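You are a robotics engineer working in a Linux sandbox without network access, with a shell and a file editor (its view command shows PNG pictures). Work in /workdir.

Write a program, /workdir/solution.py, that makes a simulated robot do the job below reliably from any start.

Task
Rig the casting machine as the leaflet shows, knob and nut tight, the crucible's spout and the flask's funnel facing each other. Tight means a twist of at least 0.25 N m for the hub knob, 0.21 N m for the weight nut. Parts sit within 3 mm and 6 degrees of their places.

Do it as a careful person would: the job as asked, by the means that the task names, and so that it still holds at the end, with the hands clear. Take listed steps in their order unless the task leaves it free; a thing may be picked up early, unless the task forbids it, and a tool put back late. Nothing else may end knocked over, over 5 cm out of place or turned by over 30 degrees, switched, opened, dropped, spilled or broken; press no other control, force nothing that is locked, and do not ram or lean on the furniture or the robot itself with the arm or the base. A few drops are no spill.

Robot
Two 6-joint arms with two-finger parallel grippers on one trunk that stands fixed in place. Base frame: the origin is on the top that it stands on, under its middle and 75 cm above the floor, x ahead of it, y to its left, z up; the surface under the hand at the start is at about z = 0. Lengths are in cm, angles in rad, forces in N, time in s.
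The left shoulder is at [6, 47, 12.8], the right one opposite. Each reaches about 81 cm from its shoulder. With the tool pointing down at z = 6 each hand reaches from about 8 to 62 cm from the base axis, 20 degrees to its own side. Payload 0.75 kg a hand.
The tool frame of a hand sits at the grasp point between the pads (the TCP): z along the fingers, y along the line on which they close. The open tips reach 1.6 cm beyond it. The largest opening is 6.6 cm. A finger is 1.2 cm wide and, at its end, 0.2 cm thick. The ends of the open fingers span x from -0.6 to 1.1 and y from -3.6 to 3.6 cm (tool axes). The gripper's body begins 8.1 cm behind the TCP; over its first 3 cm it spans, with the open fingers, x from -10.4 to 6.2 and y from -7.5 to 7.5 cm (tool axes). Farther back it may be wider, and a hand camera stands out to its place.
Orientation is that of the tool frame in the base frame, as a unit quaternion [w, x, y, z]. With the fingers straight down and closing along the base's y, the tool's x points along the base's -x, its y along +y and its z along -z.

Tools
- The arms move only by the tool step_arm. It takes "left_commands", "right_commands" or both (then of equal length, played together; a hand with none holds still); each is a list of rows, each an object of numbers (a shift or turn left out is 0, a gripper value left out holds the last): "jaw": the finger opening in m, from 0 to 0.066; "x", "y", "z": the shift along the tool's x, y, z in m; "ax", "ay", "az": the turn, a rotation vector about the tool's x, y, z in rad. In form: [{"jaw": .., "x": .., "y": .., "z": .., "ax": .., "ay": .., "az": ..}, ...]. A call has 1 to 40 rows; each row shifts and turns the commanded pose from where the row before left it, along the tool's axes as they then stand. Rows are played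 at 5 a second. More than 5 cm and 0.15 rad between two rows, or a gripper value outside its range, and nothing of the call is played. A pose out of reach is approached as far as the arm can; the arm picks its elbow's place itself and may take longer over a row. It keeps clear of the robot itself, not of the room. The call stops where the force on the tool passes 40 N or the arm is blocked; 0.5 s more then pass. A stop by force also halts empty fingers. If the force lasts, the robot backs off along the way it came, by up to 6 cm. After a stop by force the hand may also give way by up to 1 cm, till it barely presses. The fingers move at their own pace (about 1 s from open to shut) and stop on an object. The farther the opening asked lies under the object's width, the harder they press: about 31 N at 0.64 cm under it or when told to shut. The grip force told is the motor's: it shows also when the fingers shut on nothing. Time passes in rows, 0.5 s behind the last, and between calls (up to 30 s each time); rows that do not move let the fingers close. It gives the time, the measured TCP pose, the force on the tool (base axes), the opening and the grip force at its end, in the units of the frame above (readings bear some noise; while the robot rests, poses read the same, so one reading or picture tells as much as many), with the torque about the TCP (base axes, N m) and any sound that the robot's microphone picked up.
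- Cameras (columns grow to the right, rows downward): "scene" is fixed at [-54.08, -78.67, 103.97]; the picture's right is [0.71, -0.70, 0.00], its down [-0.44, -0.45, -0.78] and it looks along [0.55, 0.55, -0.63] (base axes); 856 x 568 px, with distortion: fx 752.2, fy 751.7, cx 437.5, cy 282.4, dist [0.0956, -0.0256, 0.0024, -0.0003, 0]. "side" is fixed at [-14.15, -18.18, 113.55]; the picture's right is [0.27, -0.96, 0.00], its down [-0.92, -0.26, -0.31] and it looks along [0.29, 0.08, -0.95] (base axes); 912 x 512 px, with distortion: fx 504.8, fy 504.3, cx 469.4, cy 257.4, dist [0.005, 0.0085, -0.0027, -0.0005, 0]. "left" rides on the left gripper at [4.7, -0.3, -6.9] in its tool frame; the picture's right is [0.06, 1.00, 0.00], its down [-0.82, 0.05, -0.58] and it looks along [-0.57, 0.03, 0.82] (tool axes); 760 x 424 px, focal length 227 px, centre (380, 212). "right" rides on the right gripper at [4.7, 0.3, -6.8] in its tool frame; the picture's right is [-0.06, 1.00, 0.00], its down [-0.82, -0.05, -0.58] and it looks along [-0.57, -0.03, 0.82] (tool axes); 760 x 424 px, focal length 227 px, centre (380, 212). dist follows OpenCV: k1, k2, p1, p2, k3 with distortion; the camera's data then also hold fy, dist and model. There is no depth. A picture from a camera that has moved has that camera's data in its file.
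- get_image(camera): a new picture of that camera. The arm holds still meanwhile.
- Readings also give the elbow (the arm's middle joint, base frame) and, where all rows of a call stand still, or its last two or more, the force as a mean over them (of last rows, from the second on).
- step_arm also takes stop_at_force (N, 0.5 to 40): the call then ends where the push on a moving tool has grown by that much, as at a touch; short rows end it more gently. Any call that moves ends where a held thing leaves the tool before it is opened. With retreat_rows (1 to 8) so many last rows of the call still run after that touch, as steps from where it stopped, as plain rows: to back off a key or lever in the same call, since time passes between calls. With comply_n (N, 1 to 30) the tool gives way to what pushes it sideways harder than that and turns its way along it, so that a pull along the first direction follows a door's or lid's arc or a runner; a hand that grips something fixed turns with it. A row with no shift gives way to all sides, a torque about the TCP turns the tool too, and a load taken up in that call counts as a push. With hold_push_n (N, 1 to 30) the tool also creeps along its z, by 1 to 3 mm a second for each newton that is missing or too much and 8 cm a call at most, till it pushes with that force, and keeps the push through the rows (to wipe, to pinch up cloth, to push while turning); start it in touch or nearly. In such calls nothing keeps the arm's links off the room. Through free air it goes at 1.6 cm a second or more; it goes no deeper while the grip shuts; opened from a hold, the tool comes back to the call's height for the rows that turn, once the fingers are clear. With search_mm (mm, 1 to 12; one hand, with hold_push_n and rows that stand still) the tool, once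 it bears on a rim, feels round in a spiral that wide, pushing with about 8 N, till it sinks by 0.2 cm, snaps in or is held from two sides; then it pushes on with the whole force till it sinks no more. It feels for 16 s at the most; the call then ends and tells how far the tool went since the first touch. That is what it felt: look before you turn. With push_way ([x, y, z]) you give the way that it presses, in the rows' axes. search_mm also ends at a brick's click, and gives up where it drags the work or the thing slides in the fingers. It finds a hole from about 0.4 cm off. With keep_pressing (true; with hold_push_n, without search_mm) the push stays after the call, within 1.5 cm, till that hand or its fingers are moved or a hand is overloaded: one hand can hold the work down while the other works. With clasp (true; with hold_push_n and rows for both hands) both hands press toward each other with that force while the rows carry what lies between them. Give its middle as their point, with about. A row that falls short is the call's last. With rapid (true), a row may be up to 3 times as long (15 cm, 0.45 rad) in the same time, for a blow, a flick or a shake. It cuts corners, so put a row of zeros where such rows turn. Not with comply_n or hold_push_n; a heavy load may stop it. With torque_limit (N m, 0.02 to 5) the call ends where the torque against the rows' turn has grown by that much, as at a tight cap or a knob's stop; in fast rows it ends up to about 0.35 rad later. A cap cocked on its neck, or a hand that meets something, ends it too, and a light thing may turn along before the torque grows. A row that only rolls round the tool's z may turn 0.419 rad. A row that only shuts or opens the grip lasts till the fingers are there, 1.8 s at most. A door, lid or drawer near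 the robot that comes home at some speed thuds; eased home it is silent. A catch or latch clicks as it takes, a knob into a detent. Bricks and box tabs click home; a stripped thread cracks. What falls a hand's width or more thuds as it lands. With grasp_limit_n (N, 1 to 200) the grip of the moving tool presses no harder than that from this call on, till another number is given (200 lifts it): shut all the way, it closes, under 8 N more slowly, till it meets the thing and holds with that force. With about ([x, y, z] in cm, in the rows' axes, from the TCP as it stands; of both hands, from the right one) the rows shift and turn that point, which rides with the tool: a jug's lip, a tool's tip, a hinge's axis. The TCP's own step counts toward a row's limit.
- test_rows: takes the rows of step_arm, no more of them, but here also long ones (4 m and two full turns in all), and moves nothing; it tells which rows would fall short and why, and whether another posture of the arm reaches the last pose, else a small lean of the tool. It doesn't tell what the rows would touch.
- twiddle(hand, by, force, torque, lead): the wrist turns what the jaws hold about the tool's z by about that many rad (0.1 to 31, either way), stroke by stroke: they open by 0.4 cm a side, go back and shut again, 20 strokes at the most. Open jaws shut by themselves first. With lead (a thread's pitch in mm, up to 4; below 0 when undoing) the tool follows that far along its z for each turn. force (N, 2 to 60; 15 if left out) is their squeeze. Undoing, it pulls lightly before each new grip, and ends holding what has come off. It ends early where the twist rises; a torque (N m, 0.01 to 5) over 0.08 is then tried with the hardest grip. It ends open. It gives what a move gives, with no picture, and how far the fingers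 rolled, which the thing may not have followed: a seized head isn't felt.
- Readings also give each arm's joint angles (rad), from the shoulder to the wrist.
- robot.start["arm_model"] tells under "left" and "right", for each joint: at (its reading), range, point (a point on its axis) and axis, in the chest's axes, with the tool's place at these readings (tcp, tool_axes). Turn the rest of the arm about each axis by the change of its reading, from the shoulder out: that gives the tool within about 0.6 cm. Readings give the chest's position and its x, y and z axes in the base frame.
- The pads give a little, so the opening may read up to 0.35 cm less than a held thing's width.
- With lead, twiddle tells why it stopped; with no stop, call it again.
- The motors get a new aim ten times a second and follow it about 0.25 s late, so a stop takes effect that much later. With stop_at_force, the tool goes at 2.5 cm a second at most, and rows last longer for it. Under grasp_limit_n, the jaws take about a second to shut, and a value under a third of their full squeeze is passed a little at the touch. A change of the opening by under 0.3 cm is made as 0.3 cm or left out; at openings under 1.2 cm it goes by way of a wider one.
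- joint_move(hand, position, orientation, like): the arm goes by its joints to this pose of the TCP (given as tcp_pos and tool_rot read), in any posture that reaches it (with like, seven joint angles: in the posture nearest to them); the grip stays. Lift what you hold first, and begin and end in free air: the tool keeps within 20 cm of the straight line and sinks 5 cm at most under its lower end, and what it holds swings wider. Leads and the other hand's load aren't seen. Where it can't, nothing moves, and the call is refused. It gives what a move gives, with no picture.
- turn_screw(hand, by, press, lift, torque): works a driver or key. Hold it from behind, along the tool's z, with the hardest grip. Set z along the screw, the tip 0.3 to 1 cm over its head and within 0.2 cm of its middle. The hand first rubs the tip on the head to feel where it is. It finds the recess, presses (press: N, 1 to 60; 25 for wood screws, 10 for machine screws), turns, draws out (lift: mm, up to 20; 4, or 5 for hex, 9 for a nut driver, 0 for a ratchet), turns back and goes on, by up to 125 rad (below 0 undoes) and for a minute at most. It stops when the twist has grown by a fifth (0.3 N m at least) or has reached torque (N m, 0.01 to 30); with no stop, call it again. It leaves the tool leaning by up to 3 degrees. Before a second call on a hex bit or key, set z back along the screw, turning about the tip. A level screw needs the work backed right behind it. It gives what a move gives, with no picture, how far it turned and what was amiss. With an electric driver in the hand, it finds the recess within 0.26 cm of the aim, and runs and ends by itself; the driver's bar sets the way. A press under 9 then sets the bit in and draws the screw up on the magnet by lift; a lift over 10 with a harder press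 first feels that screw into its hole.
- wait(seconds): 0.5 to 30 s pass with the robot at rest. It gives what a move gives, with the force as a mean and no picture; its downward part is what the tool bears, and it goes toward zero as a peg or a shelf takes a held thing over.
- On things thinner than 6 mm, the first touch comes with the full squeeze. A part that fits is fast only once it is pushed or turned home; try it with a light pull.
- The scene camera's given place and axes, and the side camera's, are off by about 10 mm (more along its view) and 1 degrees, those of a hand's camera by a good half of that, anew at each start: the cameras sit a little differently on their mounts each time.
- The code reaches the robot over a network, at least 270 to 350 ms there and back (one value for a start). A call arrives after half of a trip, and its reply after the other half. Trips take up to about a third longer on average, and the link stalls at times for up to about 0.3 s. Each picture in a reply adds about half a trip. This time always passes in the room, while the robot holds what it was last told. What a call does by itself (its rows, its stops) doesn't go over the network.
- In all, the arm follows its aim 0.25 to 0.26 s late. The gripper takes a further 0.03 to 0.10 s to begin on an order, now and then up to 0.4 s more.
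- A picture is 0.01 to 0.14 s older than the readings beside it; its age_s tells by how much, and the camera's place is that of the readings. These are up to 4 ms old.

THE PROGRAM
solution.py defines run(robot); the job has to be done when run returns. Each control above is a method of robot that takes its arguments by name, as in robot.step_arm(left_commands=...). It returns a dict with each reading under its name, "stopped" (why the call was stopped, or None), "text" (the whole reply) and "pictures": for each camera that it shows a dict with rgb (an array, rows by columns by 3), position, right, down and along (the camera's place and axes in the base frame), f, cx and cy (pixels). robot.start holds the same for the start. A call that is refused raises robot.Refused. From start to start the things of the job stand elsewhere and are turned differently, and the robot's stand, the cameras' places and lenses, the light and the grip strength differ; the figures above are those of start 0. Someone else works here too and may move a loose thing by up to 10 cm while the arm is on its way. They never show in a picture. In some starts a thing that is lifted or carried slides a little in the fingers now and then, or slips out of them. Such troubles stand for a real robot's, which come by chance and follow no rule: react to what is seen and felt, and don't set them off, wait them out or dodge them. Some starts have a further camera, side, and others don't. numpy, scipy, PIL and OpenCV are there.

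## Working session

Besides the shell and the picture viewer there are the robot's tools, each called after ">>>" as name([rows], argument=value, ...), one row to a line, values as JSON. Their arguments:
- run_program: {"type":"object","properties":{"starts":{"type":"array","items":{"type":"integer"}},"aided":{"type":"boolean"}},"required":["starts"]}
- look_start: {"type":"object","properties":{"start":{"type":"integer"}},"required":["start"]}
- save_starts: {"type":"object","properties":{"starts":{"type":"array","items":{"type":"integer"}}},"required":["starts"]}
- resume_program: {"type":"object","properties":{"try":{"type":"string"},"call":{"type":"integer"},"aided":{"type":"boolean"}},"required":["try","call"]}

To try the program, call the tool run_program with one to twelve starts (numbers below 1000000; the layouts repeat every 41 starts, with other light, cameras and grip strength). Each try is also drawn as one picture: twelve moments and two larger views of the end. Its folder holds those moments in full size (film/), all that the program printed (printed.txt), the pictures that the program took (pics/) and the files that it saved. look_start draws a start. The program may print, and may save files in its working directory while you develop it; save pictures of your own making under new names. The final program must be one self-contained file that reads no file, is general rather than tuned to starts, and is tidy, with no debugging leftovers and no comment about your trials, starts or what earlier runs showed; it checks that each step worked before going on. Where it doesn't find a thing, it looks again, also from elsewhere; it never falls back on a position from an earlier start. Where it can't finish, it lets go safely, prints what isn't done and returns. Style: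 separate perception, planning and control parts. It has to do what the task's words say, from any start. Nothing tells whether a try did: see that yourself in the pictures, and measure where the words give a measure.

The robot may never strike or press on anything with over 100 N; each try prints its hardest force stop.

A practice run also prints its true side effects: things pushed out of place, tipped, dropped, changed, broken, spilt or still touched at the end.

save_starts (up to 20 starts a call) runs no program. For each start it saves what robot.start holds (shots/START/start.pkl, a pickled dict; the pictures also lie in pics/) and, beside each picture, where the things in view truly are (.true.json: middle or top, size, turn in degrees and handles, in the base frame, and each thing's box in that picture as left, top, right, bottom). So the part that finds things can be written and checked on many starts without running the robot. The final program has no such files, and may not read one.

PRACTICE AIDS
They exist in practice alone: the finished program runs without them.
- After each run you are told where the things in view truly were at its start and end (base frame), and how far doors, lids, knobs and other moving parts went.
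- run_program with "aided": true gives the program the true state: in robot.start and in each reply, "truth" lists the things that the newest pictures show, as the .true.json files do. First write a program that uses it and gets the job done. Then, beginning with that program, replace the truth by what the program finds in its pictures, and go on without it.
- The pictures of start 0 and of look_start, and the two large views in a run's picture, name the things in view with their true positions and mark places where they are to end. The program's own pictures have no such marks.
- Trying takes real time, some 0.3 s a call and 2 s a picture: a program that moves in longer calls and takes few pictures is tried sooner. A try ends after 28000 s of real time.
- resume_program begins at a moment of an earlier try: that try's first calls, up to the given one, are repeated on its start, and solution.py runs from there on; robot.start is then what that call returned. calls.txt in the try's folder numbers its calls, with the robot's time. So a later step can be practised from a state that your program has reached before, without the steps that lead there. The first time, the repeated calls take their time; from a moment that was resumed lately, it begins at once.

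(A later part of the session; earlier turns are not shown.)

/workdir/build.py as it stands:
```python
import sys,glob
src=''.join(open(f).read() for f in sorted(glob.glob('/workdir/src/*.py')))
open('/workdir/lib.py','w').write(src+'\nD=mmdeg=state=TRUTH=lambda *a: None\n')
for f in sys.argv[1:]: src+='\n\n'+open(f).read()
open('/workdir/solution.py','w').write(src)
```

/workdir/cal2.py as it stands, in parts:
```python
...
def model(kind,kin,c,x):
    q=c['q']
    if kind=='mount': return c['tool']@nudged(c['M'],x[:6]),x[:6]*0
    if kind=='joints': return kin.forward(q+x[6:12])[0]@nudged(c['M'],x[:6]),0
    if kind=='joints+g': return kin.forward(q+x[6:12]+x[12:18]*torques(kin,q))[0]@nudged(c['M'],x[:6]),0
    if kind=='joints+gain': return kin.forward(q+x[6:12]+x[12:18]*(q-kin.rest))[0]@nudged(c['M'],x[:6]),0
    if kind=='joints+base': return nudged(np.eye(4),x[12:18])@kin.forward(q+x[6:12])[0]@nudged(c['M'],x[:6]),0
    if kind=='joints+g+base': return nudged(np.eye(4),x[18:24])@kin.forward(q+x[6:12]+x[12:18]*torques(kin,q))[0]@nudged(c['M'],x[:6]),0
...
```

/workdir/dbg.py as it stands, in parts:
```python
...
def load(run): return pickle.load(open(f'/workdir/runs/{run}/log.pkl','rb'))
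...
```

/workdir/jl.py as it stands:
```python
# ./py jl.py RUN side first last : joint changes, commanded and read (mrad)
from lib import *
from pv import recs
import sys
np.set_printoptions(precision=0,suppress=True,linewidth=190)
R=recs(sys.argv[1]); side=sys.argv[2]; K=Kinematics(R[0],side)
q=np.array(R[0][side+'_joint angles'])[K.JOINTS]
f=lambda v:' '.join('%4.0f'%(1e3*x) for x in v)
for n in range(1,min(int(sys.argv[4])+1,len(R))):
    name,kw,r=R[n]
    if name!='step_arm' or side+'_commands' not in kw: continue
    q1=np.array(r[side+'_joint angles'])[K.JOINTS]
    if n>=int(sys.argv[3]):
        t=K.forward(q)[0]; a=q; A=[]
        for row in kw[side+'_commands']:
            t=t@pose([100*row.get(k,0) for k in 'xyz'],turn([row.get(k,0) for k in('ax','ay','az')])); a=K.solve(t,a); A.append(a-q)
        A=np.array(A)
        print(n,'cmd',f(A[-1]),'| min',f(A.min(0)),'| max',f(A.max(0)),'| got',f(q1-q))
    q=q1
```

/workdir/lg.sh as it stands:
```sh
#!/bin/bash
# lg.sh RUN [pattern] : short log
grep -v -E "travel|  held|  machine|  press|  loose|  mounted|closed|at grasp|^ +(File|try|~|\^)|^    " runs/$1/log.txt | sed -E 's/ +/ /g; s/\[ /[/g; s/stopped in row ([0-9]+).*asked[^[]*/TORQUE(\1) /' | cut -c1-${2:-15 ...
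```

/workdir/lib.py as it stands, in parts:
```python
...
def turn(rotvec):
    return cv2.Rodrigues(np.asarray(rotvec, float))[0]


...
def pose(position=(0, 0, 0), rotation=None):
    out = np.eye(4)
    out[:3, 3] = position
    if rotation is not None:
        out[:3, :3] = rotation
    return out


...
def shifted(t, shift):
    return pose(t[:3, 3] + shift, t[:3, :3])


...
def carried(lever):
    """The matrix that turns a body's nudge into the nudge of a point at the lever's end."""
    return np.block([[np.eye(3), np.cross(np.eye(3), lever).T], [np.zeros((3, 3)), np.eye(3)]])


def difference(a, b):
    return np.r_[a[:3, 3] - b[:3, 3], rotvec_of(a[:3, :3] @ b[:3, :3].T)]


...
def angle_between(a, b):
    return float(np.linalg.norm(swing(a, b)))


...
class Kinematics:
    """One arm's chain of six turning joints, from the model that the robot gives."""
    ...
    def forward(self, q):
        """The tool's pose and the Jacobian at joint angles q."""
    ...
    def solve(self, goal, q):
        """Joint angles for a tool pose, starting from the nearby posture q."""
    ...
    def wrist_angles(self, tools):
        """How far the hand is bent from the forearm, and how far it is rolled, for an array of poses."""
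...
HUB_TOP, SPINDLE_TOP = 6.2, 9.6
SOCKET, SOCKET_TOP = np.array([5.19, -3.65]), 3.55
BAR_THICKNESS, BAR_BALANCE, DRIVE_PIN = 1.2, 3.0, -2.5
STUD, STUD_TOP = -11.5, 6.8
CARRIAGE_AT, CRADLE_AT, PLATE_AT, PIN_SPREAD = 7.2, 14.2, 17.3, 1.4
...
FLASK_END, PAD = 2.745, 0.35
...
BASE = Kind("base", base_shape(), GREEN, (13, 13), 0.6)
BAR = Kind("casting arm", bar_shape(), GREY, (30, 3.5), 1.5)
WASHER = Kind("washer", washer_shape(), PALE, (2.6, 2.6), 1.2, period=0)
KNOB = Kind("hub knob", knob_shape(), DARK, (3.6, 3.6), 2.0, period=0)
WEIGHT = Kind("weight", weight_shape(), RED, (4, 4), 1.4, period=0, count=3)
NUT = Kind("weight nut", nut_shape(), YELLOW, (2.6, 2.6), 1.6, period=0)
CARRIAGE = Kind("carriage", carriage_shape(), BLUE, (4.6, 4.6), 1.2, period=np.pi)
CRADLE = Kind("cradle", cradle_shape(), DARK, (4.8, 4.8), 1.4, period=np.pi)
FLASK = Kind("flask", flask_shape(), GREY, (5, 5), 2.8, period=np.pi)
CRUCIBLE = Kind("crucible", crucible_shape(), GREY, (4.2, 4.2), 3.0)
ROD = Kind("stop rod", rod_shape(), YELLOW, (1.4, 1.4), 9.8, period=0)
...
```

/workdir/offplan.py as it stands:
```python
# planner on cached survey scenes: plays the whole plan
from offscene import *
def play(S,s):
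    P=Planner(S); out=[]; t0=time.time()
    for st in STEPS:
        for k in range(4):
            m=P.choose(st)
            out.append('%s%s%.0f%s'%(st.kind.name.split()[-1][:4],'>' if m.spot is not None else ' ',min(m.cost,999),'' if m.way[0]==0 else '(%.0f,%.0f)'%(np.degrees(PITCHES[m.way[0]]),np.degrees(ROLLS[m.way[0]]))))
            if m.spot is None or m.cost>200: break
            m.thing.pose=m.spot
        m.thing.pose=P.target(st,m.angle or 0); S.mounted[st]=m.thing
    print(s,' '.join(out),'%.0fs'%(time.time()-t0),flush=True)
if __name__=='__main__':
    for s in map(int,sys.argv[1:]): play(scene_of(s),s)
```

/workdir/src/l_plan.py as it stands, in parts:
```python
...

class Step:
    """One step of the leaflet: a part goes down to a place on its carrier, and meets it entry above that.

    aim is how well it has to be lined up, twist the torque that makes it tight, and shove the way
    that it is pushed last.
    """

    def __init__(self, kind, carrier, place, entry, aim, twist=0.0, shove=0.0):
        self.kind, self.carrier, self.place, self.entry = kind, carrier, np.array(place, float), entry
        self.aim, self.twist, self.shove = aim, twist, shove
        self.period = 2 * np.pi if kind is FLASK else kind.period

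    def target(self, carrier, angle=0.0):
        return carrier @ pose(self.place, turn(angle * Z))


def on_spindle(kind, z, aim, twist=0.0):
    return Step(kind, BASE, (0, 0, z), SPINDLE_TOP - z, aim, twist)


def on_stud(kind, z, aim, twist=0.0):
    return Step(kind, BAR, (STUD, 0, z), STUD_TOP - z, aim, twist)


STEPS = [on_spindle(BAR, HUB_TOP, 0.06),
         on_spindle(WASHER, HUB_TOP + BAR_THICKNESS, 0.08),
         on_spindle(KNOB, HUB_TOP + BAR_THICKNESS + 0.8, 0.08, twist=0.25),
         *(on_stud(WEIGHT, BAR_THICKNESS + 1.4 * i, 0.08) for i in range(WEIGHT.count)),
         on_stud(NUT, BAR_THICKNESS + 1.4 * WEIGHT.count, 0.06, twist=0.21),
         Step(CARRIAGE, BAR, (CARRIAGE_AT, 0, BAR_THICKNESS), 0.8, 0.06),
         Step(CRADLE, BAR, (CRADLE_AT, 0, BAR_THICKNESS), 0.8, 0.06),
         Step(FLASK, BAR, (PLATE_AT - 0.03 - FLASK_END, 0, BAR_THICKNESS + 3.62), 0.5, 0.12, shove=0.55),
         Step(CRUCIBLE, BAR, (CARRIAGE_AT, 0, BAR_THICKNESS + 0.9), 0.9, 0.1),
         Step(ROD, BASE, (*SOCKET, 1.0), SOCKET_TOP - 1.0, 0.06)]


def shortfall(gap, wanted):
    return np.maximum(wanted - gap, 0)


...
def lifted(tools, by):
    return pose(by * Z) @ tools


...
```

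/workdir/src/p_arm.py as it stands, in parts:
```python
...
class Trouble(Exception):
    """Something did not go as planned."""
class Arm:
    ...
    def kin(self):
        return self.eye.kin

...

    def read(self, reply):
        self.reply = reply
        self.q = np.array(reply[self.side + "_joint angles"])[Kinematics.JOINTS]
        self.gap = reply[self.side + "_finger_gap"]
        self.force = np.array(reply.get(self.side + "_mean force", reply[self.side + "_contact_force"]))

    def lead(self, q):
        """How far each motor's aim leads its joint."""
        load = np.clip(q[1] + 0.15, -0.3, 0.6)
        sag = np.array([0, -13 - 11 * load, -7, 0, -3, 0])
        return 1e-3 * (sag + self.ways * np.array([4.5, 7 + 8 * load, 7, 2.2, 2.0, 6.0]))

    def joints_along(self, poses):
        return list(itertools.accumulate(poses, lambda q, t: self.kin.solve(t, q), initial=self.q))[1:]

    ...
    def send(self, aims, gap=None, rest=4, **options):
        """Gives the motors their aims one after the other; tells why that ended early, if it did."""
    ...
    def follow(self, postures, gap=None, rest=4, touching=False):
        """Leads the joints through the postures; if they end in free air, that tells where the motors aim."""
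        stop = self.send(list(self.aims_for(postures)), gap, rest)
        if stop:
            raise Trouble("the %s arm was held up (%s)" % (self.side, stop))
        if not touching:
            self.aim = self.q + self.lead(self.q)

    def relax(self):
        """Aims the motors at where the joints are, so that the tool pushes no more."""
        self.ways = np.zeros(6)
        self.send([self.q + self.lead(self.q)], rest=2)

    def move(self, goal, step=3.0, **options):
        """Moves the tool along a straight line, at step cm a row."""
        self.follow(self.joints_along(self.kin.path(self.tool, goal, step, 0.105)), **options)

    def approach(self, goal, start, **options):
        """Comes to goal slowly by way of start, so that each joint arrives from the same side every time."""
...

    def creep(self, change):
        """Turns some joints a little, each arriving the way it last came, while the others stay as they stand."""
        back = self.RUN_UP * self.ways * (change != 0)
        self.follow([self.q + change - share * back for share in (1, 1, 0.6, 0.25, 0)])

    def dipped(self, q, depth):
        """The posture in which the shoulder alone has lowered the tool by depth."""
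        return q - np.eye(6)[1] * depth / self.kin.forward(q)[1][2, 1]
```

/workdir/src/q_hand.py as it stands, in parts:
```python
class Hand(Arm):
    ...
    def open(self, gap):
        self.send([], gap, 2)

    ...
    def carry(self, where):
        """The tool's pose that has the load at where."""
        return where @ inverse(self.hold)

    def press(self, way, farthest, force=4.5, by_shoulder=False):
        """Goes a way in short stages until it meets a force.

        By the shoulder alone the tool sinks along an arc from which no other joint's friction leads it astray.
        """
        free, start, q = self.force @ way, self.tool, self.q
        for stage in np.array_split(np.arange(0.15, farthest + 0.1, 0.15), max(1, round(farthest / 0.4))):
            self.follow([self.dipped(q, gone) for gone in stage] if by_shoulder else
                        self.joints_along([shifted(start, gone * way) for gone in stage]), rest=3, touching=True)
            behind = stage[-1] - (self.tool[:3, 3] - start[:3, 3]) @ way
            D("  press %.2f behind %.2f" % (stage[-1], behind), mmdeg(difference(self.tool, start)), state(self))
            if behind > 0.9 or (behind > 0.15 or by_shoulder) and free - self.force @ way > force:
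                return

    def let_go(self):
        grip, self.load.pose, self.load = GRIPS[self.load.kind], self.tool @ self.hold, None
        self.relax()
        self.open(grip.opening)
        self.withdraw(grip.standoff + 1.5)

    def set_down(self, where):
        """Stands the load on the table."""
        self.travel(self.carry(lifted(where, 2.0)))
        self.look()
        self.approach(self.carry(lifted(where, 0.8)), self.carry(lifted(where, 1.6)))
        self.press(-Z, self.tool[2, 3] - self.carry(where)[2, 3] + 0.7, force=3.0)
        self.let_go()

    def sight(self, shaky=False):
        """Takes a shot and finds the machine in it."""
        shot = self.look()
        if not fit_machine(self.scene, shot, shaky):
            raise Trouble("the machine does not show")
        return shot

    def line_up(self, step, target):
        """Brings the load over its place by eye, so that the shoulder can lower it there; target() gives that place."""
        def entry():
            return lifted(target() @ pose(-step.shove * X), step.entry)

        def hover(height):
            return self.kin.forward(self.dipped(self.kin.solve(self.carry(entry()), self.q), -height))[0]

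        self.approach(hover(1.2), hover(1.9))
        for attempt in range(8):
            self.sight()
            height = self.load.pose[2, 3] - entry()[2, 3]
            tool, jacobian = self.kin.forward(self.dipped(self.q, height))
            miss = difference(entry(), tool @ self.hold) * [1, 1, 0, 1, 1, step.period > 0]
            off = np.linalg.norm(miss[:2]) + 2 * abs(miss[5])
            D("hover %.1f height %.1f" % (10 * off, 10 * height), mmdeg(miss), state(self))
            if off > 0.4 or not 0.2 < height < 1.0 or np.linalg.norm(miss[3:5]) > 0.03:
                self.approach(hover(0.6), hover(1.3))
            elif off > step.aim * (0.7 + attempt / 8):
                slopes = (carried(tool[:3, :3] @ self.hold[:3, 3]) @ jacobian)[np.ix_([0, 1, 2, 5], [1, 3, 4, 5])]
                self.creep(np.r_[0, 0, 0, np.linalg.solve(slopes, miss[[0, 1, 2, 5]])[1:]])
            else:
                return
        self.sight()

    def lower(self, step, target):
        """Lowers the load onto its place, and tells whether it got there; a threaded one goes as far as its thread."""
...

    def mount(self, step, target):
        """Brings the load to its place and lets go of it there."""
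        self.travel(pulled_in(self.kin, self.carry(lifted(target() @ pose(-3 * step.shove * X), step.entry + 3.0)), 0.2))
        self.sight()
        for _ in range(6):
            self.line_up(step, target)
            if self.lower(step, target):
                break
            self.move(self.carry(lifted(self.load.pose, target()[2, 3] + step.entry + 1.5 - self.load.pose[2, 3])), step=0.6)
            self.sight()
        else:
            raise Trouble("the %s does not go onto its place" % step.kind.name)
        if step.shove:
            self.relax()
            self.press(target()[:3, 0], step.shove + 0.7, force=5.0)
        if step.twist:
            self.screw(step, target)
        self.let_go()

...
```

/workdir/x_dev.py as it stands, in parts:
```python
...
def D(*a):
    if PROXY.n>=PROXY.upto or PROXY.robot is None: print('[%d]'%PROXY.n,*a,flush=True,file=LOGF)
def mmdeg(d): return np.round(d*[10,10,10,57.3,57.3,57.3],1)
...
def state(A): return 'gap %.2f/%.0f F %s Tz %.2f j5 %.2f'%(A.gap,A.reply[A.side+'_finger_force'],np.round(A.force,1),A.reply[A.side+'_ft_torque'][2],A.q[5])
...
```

```bash
cd /workdir
python3 - <<'E'
def sub(f,a,b,n=1):
    s=open(f).read(); assert s.count(a)>=1,(f,a); open(f,'w').write(s.replace(a,b,n))
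def between(f,a,b,new):
    s=open(f).read(); i=s.index(a); j=s.index(b,i) if b else len(s); open(f,'w').write(s[:i]+new+s[j:])
P='src/p_arm.py'; Q='src/q_hand.py'
sub(P,'''        self.q = np.array(reply[self.side + "_joint angles"])[Kinematics.JOINTS]
''','''        q = np.array(reply[self.side + "_joint angles"])[Kinematics.JOINTS]
        tool, slopes = self.model.forward(q)
        slopes, rest = slopes[:3], reply[self.side + "_tcp_pos"] - tool[:3, 3]
        self.q = q + slopes.T @ np.linalg.solve(slopes @ slopes.T + 80 * np.eye(3), rest)
''')
sub(P,'''    def read(self, reply):
''','''    def read(self, reply):
        """Notes the readings; the joints read coarsely, so the tool's position serves to refine them."""
''')
between(P,'    def creep(self','    def dipped(','''    def push(self, aims, rest=2):
        """Sends aims as they are."""
        stop = self.send(aims, rest=rest)
        if stop:
            raise Trouble("the %s arm was held up (%s)" % (self.side, stop))

    def shake(self):
        """Swings the tool a little to and fro in several directions, by the wrist alone."""
        roll, nod = 0.012 * np.eye(6)[3] / np.sin(self.kin.wrist_angles(self.tool)[0]), 0.012 * np.eye(6)[4]
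        self.push([self.aim + share * way for way in (nod, roll, 0.7 * (nod + roll), 0.7 * (nod - roll))
                   for share in (0.5, 1, 0.5, 0, -0.5, -1, -0.5, 0)])

''')
between(Q,'    def press(self','    def let_go(','''    def press(self, start, way, farthest, force=4.5):
        """Goes a way from a pose, in short stages, until it meets a force."""
        free = self.force @ way
        for stage in np.array_split(np.arange(0.1, farthest + 0.1, 0.1), max(1, round(farthest / 0.35))):
            self.follow(self.joints_along([shifted(start, gone * way) for gone in stage]), rest=3, touching=True)
            behind = stage[-1] - (self.tool[:3, 3] - start[:3, 3]) @ way
            D("  press %.2f behind %.2f" % (stage[-1], behind), mmdeg(difference(self.tool, start)), state(self))
            if behind > 0.9 or behind > 0.15 and free - self.force @ way > force:
                return

    def steer(self, goal, force, guided=False):
        """Lowers the load to a point by the shoulder, in steps so small that no joint trembles; tells whether it met a force.

        Unless something guides the load, the wrist keeps it over that point.
        """
        free, slack = self.force[2], (self.tool @ self.hold)[2, 3] - goal[2] + 0.8
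        for count in range(60):
            tool, jacobian = self.kin.forward(self.q)
            lever = tool[:3, :3] @ self.hold[:3, 3]
            miss = (goal - tool[:3, 3] - lever) * [not guided, not guided, 1]
            D("  steer", np.round(10 * miss, 1), state(self))
            if miss[2] > -0.02 or self.force[2] - free > force or slack < 0:
                break
            down = 0.1 * (np.linalg.norm(miss[:2]) < 0.04 + 0.001 * count or miss[2] > -0.3)
            change, slack = np.zeros(6), slack - down
            change[[1, 3, 4]] = np.linalg.solve((carried(lever) @ jacobian)[:3, [1, 3, 4]],
                                                np.r_[np.clip(0.6 * miss[:2], -0.08, 0.08), -down])
            self.push([self.aim + change / 2, self.aim + change])
        return miss[2] <= -0.02

''')
sub(Q,"self.press(-Z, self.tool[2, 3] - self.carry(where)[2, 3] + 0.7, force=3.0)","self.press(self.tool, -Z, self.tool[2, 3] - self.carry(where)[2, 3] + 0.7, force=3.0)")
between(Q,'    def line_up(self','    def mount(self','''    def enter(self, step, target):
        """Brings the load over its place by eye, and lowers it until it is guided; target() gives that place."""
        def over(height):
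            return lifted(target() @ pose(-step.shove * X), step.entry + height)

        for height in (1.2, 0.65, 0.65, 0.65):
            goal = self.carry(over(height))
            self.approach(goal, self.kin.forward(self.dipped(self.kin.solve(goal, self.q), -0.7))[0])
            self.sight()
            miss = difference(over(0.6), self.load.pose) * [1, 1, 1, 1, 1, step.period > 0]
            D("hover", mmdeg(miss), state(self))
            if np.all(abs(miss) < [0.25, 0.25, 0.35, 0.015, 0.015, 0.015]):
                break
        if self.steer(over(-0.4)[:3, 3], 2.5):
            D("touched", mmdeg(difference(self.tool @ self.hold, over(0))), state(self))
            self.shake()
            self.steer(over(-0.4)[:3, 3], 1.5, guided=True)
        self.sight()
        D("entered", mmdeg(difference(self.load.pose, over(0))), state(self))
        return self.load.pose[2, 3] < over(-0.15)[2, 3] and angle_between(self.load.pose[:3, 2], target()[:3, 2]) < 0.1

    def seat(self, step, target):
        """Slides the load down to its place, and tells whether it got there; a threaded one goes as far as its thread."""
        for attempt in range(6):
            place = target() @ pose(-step.shove * X, turn(-step.nose * Y))
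            place = pose([*place[:2, 3], self.load.pose[2, 3]], place[:3, :3])
            self.relax()
            if attempt:
                self.move(self.carry(lifted(place, 0.1)), step=0.1, touching=True)
                self.ways[1] = 1
                self.push([self.aim + (self.q + self.lead(self.q) - self.aim) * np.eye(6)[1]])
                if self.steer(place[:3, 3] - 0.4 * Z, 3.0, guided=True):
                    self.shake()
                D("shaken", mmdeg(difference(self.tool @ self.hold, target())), state(self))
                place[2, 3] = (self.tool @ self.hold)[2, 3]
                self.relax()
            self.press(self.carry(place), -Z, place[2, 3] - target()[2, 3] + 0.7)
            self.sight()
            D("lowered", mmdeg(difference(self.load.pose, target())), state(self))
            if self.load.pose[2, 3] - target()[2, 3] < (step.entry - 0.25 if step.twist else 0.25):
                return True
        return False

''')
sub(Q,'''            self.line_up(step, target)
            if self.lower(step, target):
''','''            if self.enter(step, target) and self.seat(step, target):
''')
sub(Q,"self.press(target()[:3, 0], step.shove + 0.7, force=5.0)","self.press(self.tool, target()[:3, 0], step.shove + 0.7, force=5.0)")
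L='src/l_plan.py'
between(L,'class Step:','def shortfall','''class Step:
    """One step of the leaflet: a part goes down to a place on its carrier, and meets it entry above that.

    twist is the torque that makes it tight, shove the way that it is pushed last, and nose the angle
    by which its hole has to lead on the way down lest it lock.
    """

    def __init__(self, kind, carrier, place, entry, twist=0.0, shove=0.0, nose=0.0):
        self.kind, self.carrier, self.place, self.entry = kind, carrier, np.array(place, float), entry
        self.twist, self.shove, self.nose = twist, shove, nose
        self.period = 2 * np.pi if kind is FLASK else kind.period

    def target(self, carrier, angle=0.0):
        return carrier @ pose(self.place, turn(angle * Z))


def on_spindle(kind, z, **more):
    return Step(kind, BASE, (0, 0, z), SPINDLE_TOP - z, **more)


def on_stud(kind, z, **more):
    return Step(kind, BAR, (STUD, 0, z), STUD_TOP - z, **more)


STEPS = [on_spindle(BAR, HUB_TOP, nose=0.008),
         on_spindle(WASHER, HUB_TOP + BAR_THICKNESS),
         on_spindle(KNOB, HUB_TOP + BAR_THICKNESS + 0.8, twist=0.25),
         *(on_stud(WEIGHT, BAR_THICKNESS + 1.4 * i) for i in range(WEIGHT.count)),
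         on_stud(NUT, BAR_THICKNESS + 1.4 * WEIGHT.count, twist=0.21),
         Step(CARRIAGE, BAR, (CARRIAGE_AT, 0, BAR_THICKNESS), 0.8),
         Step(CRADLE, BAR, (CRADLE_AT, 0, BAR_THICKNESS), 0.8),
         Step(FLASK, BAR, (PLATE_AT - 0.03 - FLASK_END, 0, BAR_THICKNESS + 3.62), 0.5, shove=0.55),
         Step(CRUCIBLE, BAR, (CARRIAGE_AT, 0, BAR_THICKNESS + 0.9), 0.9),
         Step(ROD, BASE, (*SOCKET, 1.0), SOCKET_TOP - 1.0)]


''')
E
sed -i 's/  press|/  press|  steer|/' lg.sh; python3 build.py x_dev.py
```

```text
(no output)
```

>>> run_program(starts=[10,11], aided=true)

```text
start 10: the program ran to its end; ended at 1964 s after 861 calls; force stops 0; side effects: none; picture: runs/025_start10/film.png
truly, at the start (base frame, cm): casting arm middle [27.2, 20.9, 3.7], turned 180.0 degrees; thick washer middle [52.8, 42.0, 0.4], turned -8.0 degrees; counterweight middle [29.0, -4.0, 0.7], turned -134.0 degrees; counterweight middle [52.9, 33.8, 0.7], turned -142.0 degrees; counterweight middle [14.5, 32.6, 0.7], turned -41.0 degrees; stop rod middle [45.5, 37.0, 6.0], turned -90.0 degrees; flask cradle middle [27.1, -33.5, 1.4], turned -174.0 degrees; plaster flask middle [27.0, 7.4, 2.5], turned 59.0 degrees; crucible carriage middle [42.3, -29.6, 0.9], turned -160.0 degrees; crucible middle [46.2, -17.9, 1.9], turned 3.0 degrees; hub knob middle [21.7, 27.2, 1.2], turned -93.0 degrees; weight nut middle [32.5, 45.3, 0.8], turned 143.0 degrees; flask chock middle [34.5, -18.0, 1.2], turned -90.0 degrees; arm rest middle [22.9, 6.5, 0.6], turned -90.0 degrees; weight board middle [35.5, 33.5, 1.5], turned -90.0 degrees; casting machine leaflet middle [62.0, 4.2, 13.3], turned -89.0 degrees
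truly, at the end (base frame, cm): casting arm middle [37.5, 4.7, 9.9], turned -91.0 degrees; thick washer middle [37.5, 6.5, 7.8], turned 92.0 degrees; counterweight middle [37.6, 18.0, 8.1], turned 140.0 degrees; counterweight middle [37.6, 18.0, 9.5], turned 157.0 degrees; counterweight middle [37.7, 18.0, 10.9], turned -143.0 degrees; stop rod middle [35.7, 1.7, 3.8], turned -117.0 degrees; flask cradle middle [37.4, -7.6, 8.8], turned -91.0 degrees; plaster flask middle [37.4, -7.9, 11.0], turned -91.0 degrees; crucible carriage middle [37.5, -0.6, 8.3], turned 89.0 degrees; crucible middle [37.4, -1.3, 10.2], turned -91.0 degrees; hub knob middle [37.5, 6.5, 9.3], turned -159.0 degrees; weight nut middle [37.6, 18.0, 12.4], turned -159.0 degrees; stepped stick middle [37.0, -46.5, 8.0], turned -90.0 degrees; end knob middle [29.5, -46.5, 2.0], turned -90.0 degrees; stick board middle [33.5, -46.5, 1.0], turned -90.0 degrees; weight board middle [35.4, 33.5, 1.5], turned -90.0 degrees
calls 861 cpu 38 MB 260

start 11: the program ran to its end; ended at 1486 s after 656 calls; force stops 0; side effects: none; picture: runs/025_start11/film.png
truly, at the start (base frame, cm): casting arm middle [43.2, -20.0, 4.1], turned -85.0 degrees; thick washer middle [14.4, 7.6, 0.4], turned 70.0 degrees; counterweight middle [32.9, 16.5, 0.7], turned 18.0 degrees; counterweight middle [45.4, 10.7, 0.7], turned 113.0 degrees; counterweight middle [46.2, 19.3, 0.7], turned 136.0 degrees; stop rod middle [52.6, 36.0, 6.0], turned -86.0 degrees; flask cradle middle [26.0, -41.8, 1.4], turned 146.0 degrees; plaster flask middle [27.7, 1.5, 2.5], turned -75.0 degrees; crucible carriage middle [11.8, -15.0, 0.9], turned -150.0 degrees; crucible middle [32.8, -12.9, 1.9], turned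 -121.0 degrees; hub knob middle [14.9, 15.9, 1.1], turned -80.0 degrees; weight nut middle [37.8, 39.2, 1.0], turned 24.0 degrees; arm rest middle [23.0, 1.5, 0.6], turned -90.0 degrees; stepped stick middle [37.0, -51.5, 8.0], turned -90.0 degrees; flask chock middle [34.5, -23.0, 1.2], turned -90.0 degrees; end knob middle [29.5, -51.5, 2.0], turned -90.0 degrees
truly, at the end (base frame, cm): casting arm middle [37.5, -0.3, 9.9], turned -90.0 degrees; thick washer middle [37.5, 1.5, 7.8], turned -157.0 degrees; counterweight middle [37.6, 13.0, 10.9], turned 10.0 degrees; counterweight middle [37.6, 13.0, 9.5], turned -78.0 degrees; counterweight middle [37.6, 13.0, 8.1], turned 47.0 degrees; stop rod middle [52.6, 36.0, 6.0], turned -86.0 degrees; flask cradle middle [26.0, -41.8, 1.4], turned 146.0 degrees; plaster flask middle [27.7, 1.5, 2.5], turned -75.0 degrees; crucible carriage middle [17.9, -12.2, 0.9], turned -179.0 degrees; crucible middle [32.8, -12.9, 1.9], turned -121.0 degrees; hub knob middle [37.5, 1.5, 9.3], turned -44.0 degrees; weight nut middle [37.6, 13.0, 12.4], turned 78.0 degrees; arm rest middle [23.0, 1.5, 0.6], turned -90.0 degrees; flask chock middle [34.5, -23.0, 1.2], turned -90.0 degrees; weight board middle [42.8, 31.8, 1.5], turned -86.0 degrees; thumb nut middle [21.7, 74.5, 2.0], turned -90.0 degrees
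 %s arm was held up (%s)" % (self.side, stop))
<run_path>.Trouble: the right arm was held up (stopped in row 13 (right hand): the held thing left the tool; the commanded pose is now the measured one)

calls 656 cpu 28 MB 260
```

```bash
cd /workdir && ./lg.sh 025_start10 130
```

```text
[36] missing []
[36] ===== casting arm cost 1.2 (0, 0, 12) 0.0 None [29.25 20.98 -0.02] tilt 0.00
[49] hover [-0.3 -0.3 -4.9 -0.2 -0.1 -0.2] gap 3.58/21 F [0.3 -0.4 -3.9] Tz -0.02 j5 2.50
[51] hover [-0.3 0.1 -1.4 -0.2 -0.1 0.1] gap 3.58/21 F [-0.3 1.2 -4.2] Tz -0.04 j5 2.49
[77] entered [-0.4 0.2 -4.4 1.5 0.7 -0.1] gap 3.58/20 F [-0.6 0.7 -4.2] Tz -0.03 j5 2.49
[84] lowered [0.6 -0.1 16.6 5.4 -0.2 0.3] gap 3.58/20 F [0.4 -0.9 6.7] Tz 0.05 j5 2.48
[93] shaken [-0.6 -0.2 11.6 -0.5 0.4 0.2] gap 3.58/21 F [-0.3 -0.3 -3.8] Tz 0.02 j5 2.43
[99] lowered [-0.4 -0.2 0.3 0.4 -0.3 -0.3] gap 3.58/21 F [-0.3 2.2 2. ] Tz -0.01 j5 2.43
[103] placed casting arm [-0.5 0.2 2.4 4. -0.3 -0.2] ('truth', [37.4, 4.5, 10.0], -90.0, 4)
[103] ===== washer cost 3.0 (0, 0, 1) 2.8797932657906435 None [52.99 42.11 0.04] tilt 0.00
[115] hover [-0.1 -3.2 -3.9 0. -0.7 -0. ] gap 2.90/22 F [-1. 1.4 -0.2] Tz -0.05 j5 2.46
[117] hover [-0.3 1.8 -4. 0.7 -0.1 0. ] gap 2.90/20 F [0.4 -0.2 0.3] Tz -0.02 j5 2.45
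[119] hover [-0.9 -1.6 -1. 0.1 -0.1 -0. ] gap 2.90/21 F [0.3 -0.1 0.2] Tz -0.04 j5 2.46
[145] entered [-0.2 0.3 -5.6 0.7 0.5 0. ] gap 2.90/21 F [-1.2 1.4 -0.4] Tz 0.01 j5 2.47
[152] lowered [0.3 -1.4 1.2 -0.2 0. -0. ] gap 2.90/21 F [-1. 1.6 6.1] Tz 0.01 j5 2.47
[156] placed washer [0.3 -0.2 1.2 3.5 -1.6 -0. ] ('truth', [37.5, 6.4, 8.0], 93.0, 4)
[156] ===== hub knob cost 0.0 (0, 0, 0) 0.7853981633974483 None [21.9 27.23 0.16] tilt 0.01
[168] hover [0.8 -1.3 -2.6 -0.6 -0.2 -0. ] gap 3.85/21 F [-0.8 1.4 -0.2] Tz -0.03 j5 0.10
[206] entered [-0.3 -0.2 -3.7 0.6 0.1 -0.1] gap 3.84/21 F [-1.6 1.8 -0.5] Tz 0.00 j5 0.10
[209] lowered [-0.2 -0.9 8.8 0. -0.2 -0.4] gap 3.83/21 F [-1.2 -0.2 6.1] Tz 0.07 j5 0.09
[210] twist gap 3.83/20 F [0.8 -1.3 -1.3] Tz 0.09 j5 -2.64 [-0.7 -1.8 0. 0.1 -0. 0. ]
[216] regrip height 0.90 [0.3 -1.4 1.1 -0. -0.5 0. ]
[219] twist gap 3.90/21 F [0.5 -0.3 -2.8] Tz 0.08 j5 -2.65 [-0.3 0.4 -0.1 0.2 0.2 -0.1]
[225] regrip height 0.79 [-0.2 0.2 0.5 0.2 -0. -0. ]
[228] twist gap 3.83/21 F [1.5 -2.9 -1.4] Tz 0.09 j5 -2.65 [-0.2 0.1 -0.1 0. 0.2 -0.1]
[234] regrip height 0.66 [-1.9 -0.8 -1. 0.1 0.1 0. ]
[237] twist gap 3.60/21 F [2.1 -3.5 -2.9] Tz 0.06 j5 -2.64 [-0.1 -0.2 0.1 0. 0.2 0.3]
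[243] regrip height 0.54 [-0.1 -0.7 0.5 -0.3 -0.3 0. ]
[246] twist gap 3.83/22 F [0.8 -0.9 -1.9] Tz 0.06 j5 -2.64 [-0.1 -0.2 0.1 0.2 0.3 0.4]
[252] regrip height 0.39 [-0.3 -0.3 0.7 0.1 -0.3 -0. ]
[255] twist gap 3.90/21 F [1.5 -2.8 -1.4] Tz 0.06 j5 -2.65 [-0.2 0.2 -0.1 0.1 0.2 -0.1]
[261] regrip height 0.29 [1. 0.2 1.1 -0. -0.2 -0. ]
[264] twist gap 3.64/17 F [2.9 -3.9 -1.9] Tz 0.05 j5 -2.65 [-1. 0.2 0. 0. 0.4 0.1]
[270] regrip height 0.15 [-1.4 -0.5 1.6 0.1 0.1 0. ]
[272] twist gap 3.70/21 F [-1.3 1.7 -2. ] Tz -0.04 j5 -0.69 TORQUE(30) [2.6 -3.5 0.4 0.1 -0.4 111.8]
[277] regrip height 0.03 [-0.6 0.5 0.4 0.1 -0.1 -0. ]
[279] twist gap 3.60/19 F [-0.5 0.1 -0.4] Tz -0.03 j5 -0.73 TORQUE(20) [-0.2 -0.4 0.1 0.1 0.1 3.8]
[283] placed hub knob [-0.4 0.1 0.5 -0.1 -0.2 0. ] ('truth', [37.5, 6.5, 9.3], -160.0, 0)
[283] ===== weight cost 0.5 (0, 0, 0) 0.0 None [29.27 -3.96 -0.04] tilt 0.00
[295] hover [1.3 1.3 -6.5 -0.1 0.2 -0. ] gap 4.54/20 F [0. 0.3 -1.2] Tz -0.06 j5 -0.83
[297] hover [-0.6 -1.4 -1.3 -0. 0.3 -0. ] gap 4.54/21 F [0.5 0.1 -1. ] Tz -0.03 j5 -0.84
[317] entered [-0.7 0.1 -4.1 1.4 0.9 0. ] gap 4.54/21 F [-1.3 0.3 -1.7] Tz 0.00 j5 -0.84
[335] lowered [0.4 -0.8 -0.6 -2. -0.2 -0. ] gap 4.54/21 F [-1. 1.1 4.1] Tz -0.05 j5 -0.84
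[339] placed weight [-0.4 -0.4 0.6 -2.8 2.3 0. ] ('truth', [37.6, 18.0, 8.1], 140.0, 0)
[339] ===== weight cost 1.0 (0, 0, 0) 0.7853981633974483 None [53.15 33.87 0. ] tilt 0.01
[351] hover [-0.9 -2.5 -8.3 -0.2 -0.1 -0. ] gap 4.21/21 F [0.4 -0.2 -0.8] Tz -0.04 j5 -0.07
[353] hover [-0.2 -0.1 -1.3 0.1 -0.2 0. ] gap 4.21/21 F [0.3 -0.1 -0.9] Tz 0.00 j5 -0.08
[371] entered [0.3 -0. -3.2 4.1 3.4 -0.1] gap 4.21/21 F [-1.4 1.4 -2.2] Tz -0.01 j5 -0.08
[384] lowered [-0.3 0.2 0.9 0.1 0.5 0.1] gap 4.21/21 F [-0.1 -0.2 5.6] Tz 0.02 j5 -0.09
[388] placed weight [-1. 0.9 1.7 -1.1 -0. -0. ] ('truth', [37.6, 18.0, 9.5], 157.0, 0)
[388] ===== weight cost 2.3 (0, 2, 20) 6.021385919380436 None [14.72 32.69 0.01] tilt 0.00
[400] hover [-0.8 -0.3 -5.9 0.5 -0.2 -0. ] gap 4.24/21 F [0.4 -0.2 -0.8] Tz -0.03 j5 -1.92
[402] hover [1. 0.6 -0.7 0.4 -0. -0. ] gap 4.24/21 F [0.2 0.1 -0.9] Tz 0.00 j5 -1.91
[439] entered [-0.7 0.2 -3.5 1.1 0.5 0.1] gap 4.24/20 F [-1. 1.6 -1.6] Tz -0.01 j5 -1.90
[445] lowered [0.9 0.2 11. -0.4 0.1 0.2] gap 4.21/20 F [-2.4 0.1 5.9] Tz -0.05 j5 -1.88
[454] shaken [0.3 -0.3 7.2 0.6 0.5 0.3] gap 4.21/20 F [-2.2 2. -1.3] Tz 0.02 j5 -1.88
[459] lowered [0.7 -0.1 0.9 -1. 2.7 -0.2] gap 4.21/20 F [-2.6 1.2 10.4] Tz -0.04 j5 -1.86
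[463] placed weight [1.2 -0.1 1.9 -1.1 -4.1 0.1] ('truth', [37.7, 18.0, 10.9], -143.0, 0)
[463] ===== weight nut cost 2.5 (0, 0, 17) 3.141592653589793 None [32.75 45.41 0.02] tilt 0.00
[475] hover [-0.6 -1.2 -7.6 0. 0.3 0. ] gap 2.88/21 F [0. 0. 0.3] Tz -0.03 j5 0.43
[477] hover [0.4 0.8 1.2 -0.1 -0.3 0. ] gap 2.88/22 F [-0.2 0.7 -0.1] Tz 0.00 j5 0.43
[509] entered [-0.1 0.2 -4.9 1.3 0.3 0.2] gap 2.88/21 F [-0.9 0.4 -0.7] Tz 0.03 j5 0.44
[512] lowered [-0.1 -0. 7.7 0.2 0.2 0. ] gap 2.86/21 F [-1.8 1.2 8.7] Tz -0.03 j5 0.43
[513] twist gap 2.71/21 F [1. -0.8 0.5] Tz 0.06 j5 -2.61 [-1.2 -0. 0.2 0.1 -0.3 0.3]
[519] regrip height 0.73 [0.3 0.2 0.5 0.1 -0.4 -0. ]
[522] twist gap 2.86/21 F [2.8 -3.2 -0.4] Tz 0.09 j5 -2.64 [0.2 -0.5 0.4 0.1 -0. 0.2]
[528] regrip height 0.63 [1.4 0.2 1.9 -0. -0.3 -0. ]
[531] twist gap 2.92/22 F [0.8 -1.4 1.6] Tz 0.07 j5 -2.65 [-0.3 0.5 0.1 -0.2 0.1 0.2]
[537] regrip height 0.52 [0.9 -0.5 0.4 0.1 -0.2 -0. ]
[540] twist gap 2.71/21 F [4.4 -4.1 -2.6] Tz 0.09 j5 -2.65 [-0.2 0.5 0.3 -0.1 0.2 0.2]
[546] regrip height 0.45 [0.6 -1.2 0.7 0.1 -0.4 -0. ]
[549] twist gap 2.85/21 F [3.3 -2.7 -0.1] Tz 0.04 j5 -2.64 [-0.4 0.5 0.3 0. 0.1 0.3]
[555] regrip height 0.31 [-0.5 1. -0.6 0.3 -0. -0. ]
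[558] twist gap 2.92/21 F [2.3 -2.3 -0.5] Tz 0.03 j5 -2.65 [0.2 -0.2 0.4 -0.2 0.3 -0. ]
[564] regrip height 0.20 [-1.9 -0.1 0. 0.3 0. -0. ]
[567] twist gap 2.71/21 F [2.6 -2.9 -1.5] Tz 0.06 j5 -2.64 [0.5 -0.2 0.2 -0.2 -0. 0.3]
[573] regrip height 0.10 [1. -0.6 0. 0.1 -0.3 0. ]
[575] twist gap 2.86/21 F [0.5 -0.6 -1.2] Tz -0.04 j5 -0.84 TORQUE(31) [2.6 -2.4 0.5 -0.1 0.3 103.7]
[580] regrip height 0.08 [0.3 -0.4 0.2 -0.3 -0.2 -0. ]
[582] twist gap 2.71/21 F [0.3 -0.8 -1.8] Tz -0.04 j5 -0.89 TORQUE(21) [0.5 -0.3 -0. 0. 0.1 2.5]
[586] placed weight nut [-0.2 0.4 0.8 -1.2 1.3 -0. ] ('truth', [37.6, 18.0, 12.4], -159.0, 0)
[586] ===== carriage cost 2.0 (1, 0, 0) 0.0 None [42.58 -29.58 -0.06] tilt 0.01
[599] hover [0.2 2.7 -2.6 0.7 -0.3 0.3] gap 4.75/21 F [-1.4 -2.5 -2.2] Tz 0.02 j5 2.62
[601] hover [-0.4 -0.9 -0.9 -0.1 0.1 -0.1] gap 4.75/21 F [-0.8 -1.5 -2. ] Tz 0.04 j5 2.61
[621] entered [0.2 -0.1 -4.1 -0.6 -0. 0.1] gap 4.75/21 F [1.6 2. -1.4] Tz 0.01 j5 2.61
[626] lowered [0.5 0.5 0.3 0.4 -0.3 0.2] gap 4.75/21 F [0.7 1.4 1.5] Tz 0.03 j5 2.61
[630] placed carriage [0.4 0.5 -0.1 -1. -0.3 0.2] ('truth', [37.4, -0.6, 8.3], 90.0, 0)
[630] ===== cradle cost 0.0 (1, 0, 0) 3.141592653589793 None [27.29 -33.44 0.01] tilt 0.00
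[642] hover [0.8 2. -6.2 0.2 0. 0.7] gap 5.17/21 F [0.3 0.3 -1.7] Tz 0.04 j5 -0.58
[644] hover [0.1 -0.3 -2.4 -0.2 -0.1 -0.2] gap 5.17/20 F [0.3 0.3 -1.7] Tz 0.04 j5 -0.60
[669] entered [0.8 0.6 -4.8 -1.1 0.2 0.3] gap 5.17/21 F [0.3 0.2 -2.1] Tz -0.01 j5 -0.59
[673] lowered [0.4 0.5 -0.6 0.2 -0.4 -0.3] gap 5.17/20 F [-0.4 -0.6 8.6] Tz 0.03 j5 -0.59
[677] placed cradle [0.1 0.3 -0.1 -0.1 0.4 -0.4] ('truth', [37.4, -7.6, 8.8], -91.0, 0)
[680] funnel -1.0 0.365 1.0
[680] ===== flask cost 3.5 (0, 4, 12) 0.0 None [27.36 7.6 2.34] tilt 0.01
[693] hover [0.2 0.9 -9.4 -0.4 0.2 -0.3] gap 4.94/21 F [-1.6 2. -2.4] Tz -0.05 j5 2.45
[695] hover [1.3 1.3 -2.3 0.6 0.1 0.1] gap 4.94/22 F [-0.3 1.1 -2. ] Tz -0.05 j5 2.43
[718] entered [0. -0.3 -4. 0.7 -0. 0.1] gap 4.94/21 F [-1.8 2.5 -1.8] Tz 0.03 j5 2.43
[722] lowered [0.3 3.9 0.8 -0.6 -0.3 -0.3] gap 4.94/21 F [-1.1 0.9 2.6] Tz 0.01 j5 2.39
[729] placed flask [0.2 0.8 0.8 -0.9 0. -0.4] ('truth', [37.4, -7.9, 11.0], -91.0, 129)
[729] ===== crucible cost 1.6 (1, 1, 11) 0.0 None [45.66 -17.92 -0.08] tilt 0.00
[734] lost crucible
[743] search crucible [array([43.82, -26.86, -0.09])]
[743] ===== crucible cost 1.6 (1, 1, 10) 0.0 None [43.82 -26.86 -0.09] tilt 0.00
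[756] hover [2.9 2.4 0.3 0.8 -0.8 0.5] gap 4.71/13 F [-0.8 -1.6 -0.7] Tz 0.02 j5 -0.00
[758] hover [0.2 -0.9 -0.5 -0.5 0. -0.1] gap 4.71/13 F [-0.2 -0.5 -0.2] Tz 0.00 j5 -0.01
[789] entered [0.1 0.3 -3.6 -0.8 -0.1 -0.1] gap 4.71/13 F [-1.2 -1.8 -0.6] Tz 0.03 j5 -0.01
[794] lowered [0.1 -0.2 0.4 -1.7 2.1 0.3] gap 4.58/12 F [-0.5 0.7 4.2] Tz 0.01 j5 -0.03
[798] placed crucible [0.2 -0.2 -0.4 -0.1 -0.2 -0.1] ('truth', [37.4, -1.3, 10.2], -91.0, 0)
[798] ===== stop rod cost 0.3 (0, 0, 0) 4.1887902047863905 None [45.78 37.12 1.01] tilt 0.00
[812] hover [34.8 -21.1 -3.6 -13.6 -22.9 -0. ] gap 1.27/21 F [-0.8 1.9 -0.7] Tz -0.04 j5 -2.67
[814] hover [-7.7 6.5 -6.9 5.9 7.5 -0. ] gap 1.27/21 F [-0.1 0. 0.4] Tz -0.03 j5 -2.46
[816] hover [0.9 -0.4 1.2 -0.1 -0.3 0. ] gap 1.27/21 F [-0.4 0.5 0.1] Tz -0.01 j5 -2.58
[839] entered [-0.6 3.1 -6.6 1.6 0.2 -0.4] gap 1.27/21 F [-1. 1.7 -0.5] Tz 0.01 j5 -2.58
[842] lowered [-26.9 13.6 19.6 9.7 17.1 0.6] gap 1.27/21 F [0.2 -0.4 6.1] Tz -0.02 j5 -2.56
[847] shaken [-4.4 -3.1 14.1 0.4 -0. -0.6] gap 1.27/21 F [-0.8 0.7 0.4] Tz -0.01 j5 -2.20
[855] lowered [1.8 -3.3 -6.9 -0.5 -0.5 -0.3] gap 1.27/20 F [-0.6 0.1 0.6] Tz 0.01 j5 -2.14
[859] placed stop rod [-0.1 0.4 0.6 -0.3 -1.2 0. ] ('truth', [35.7, 1.7, 3.8], -117.0, 89)
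```

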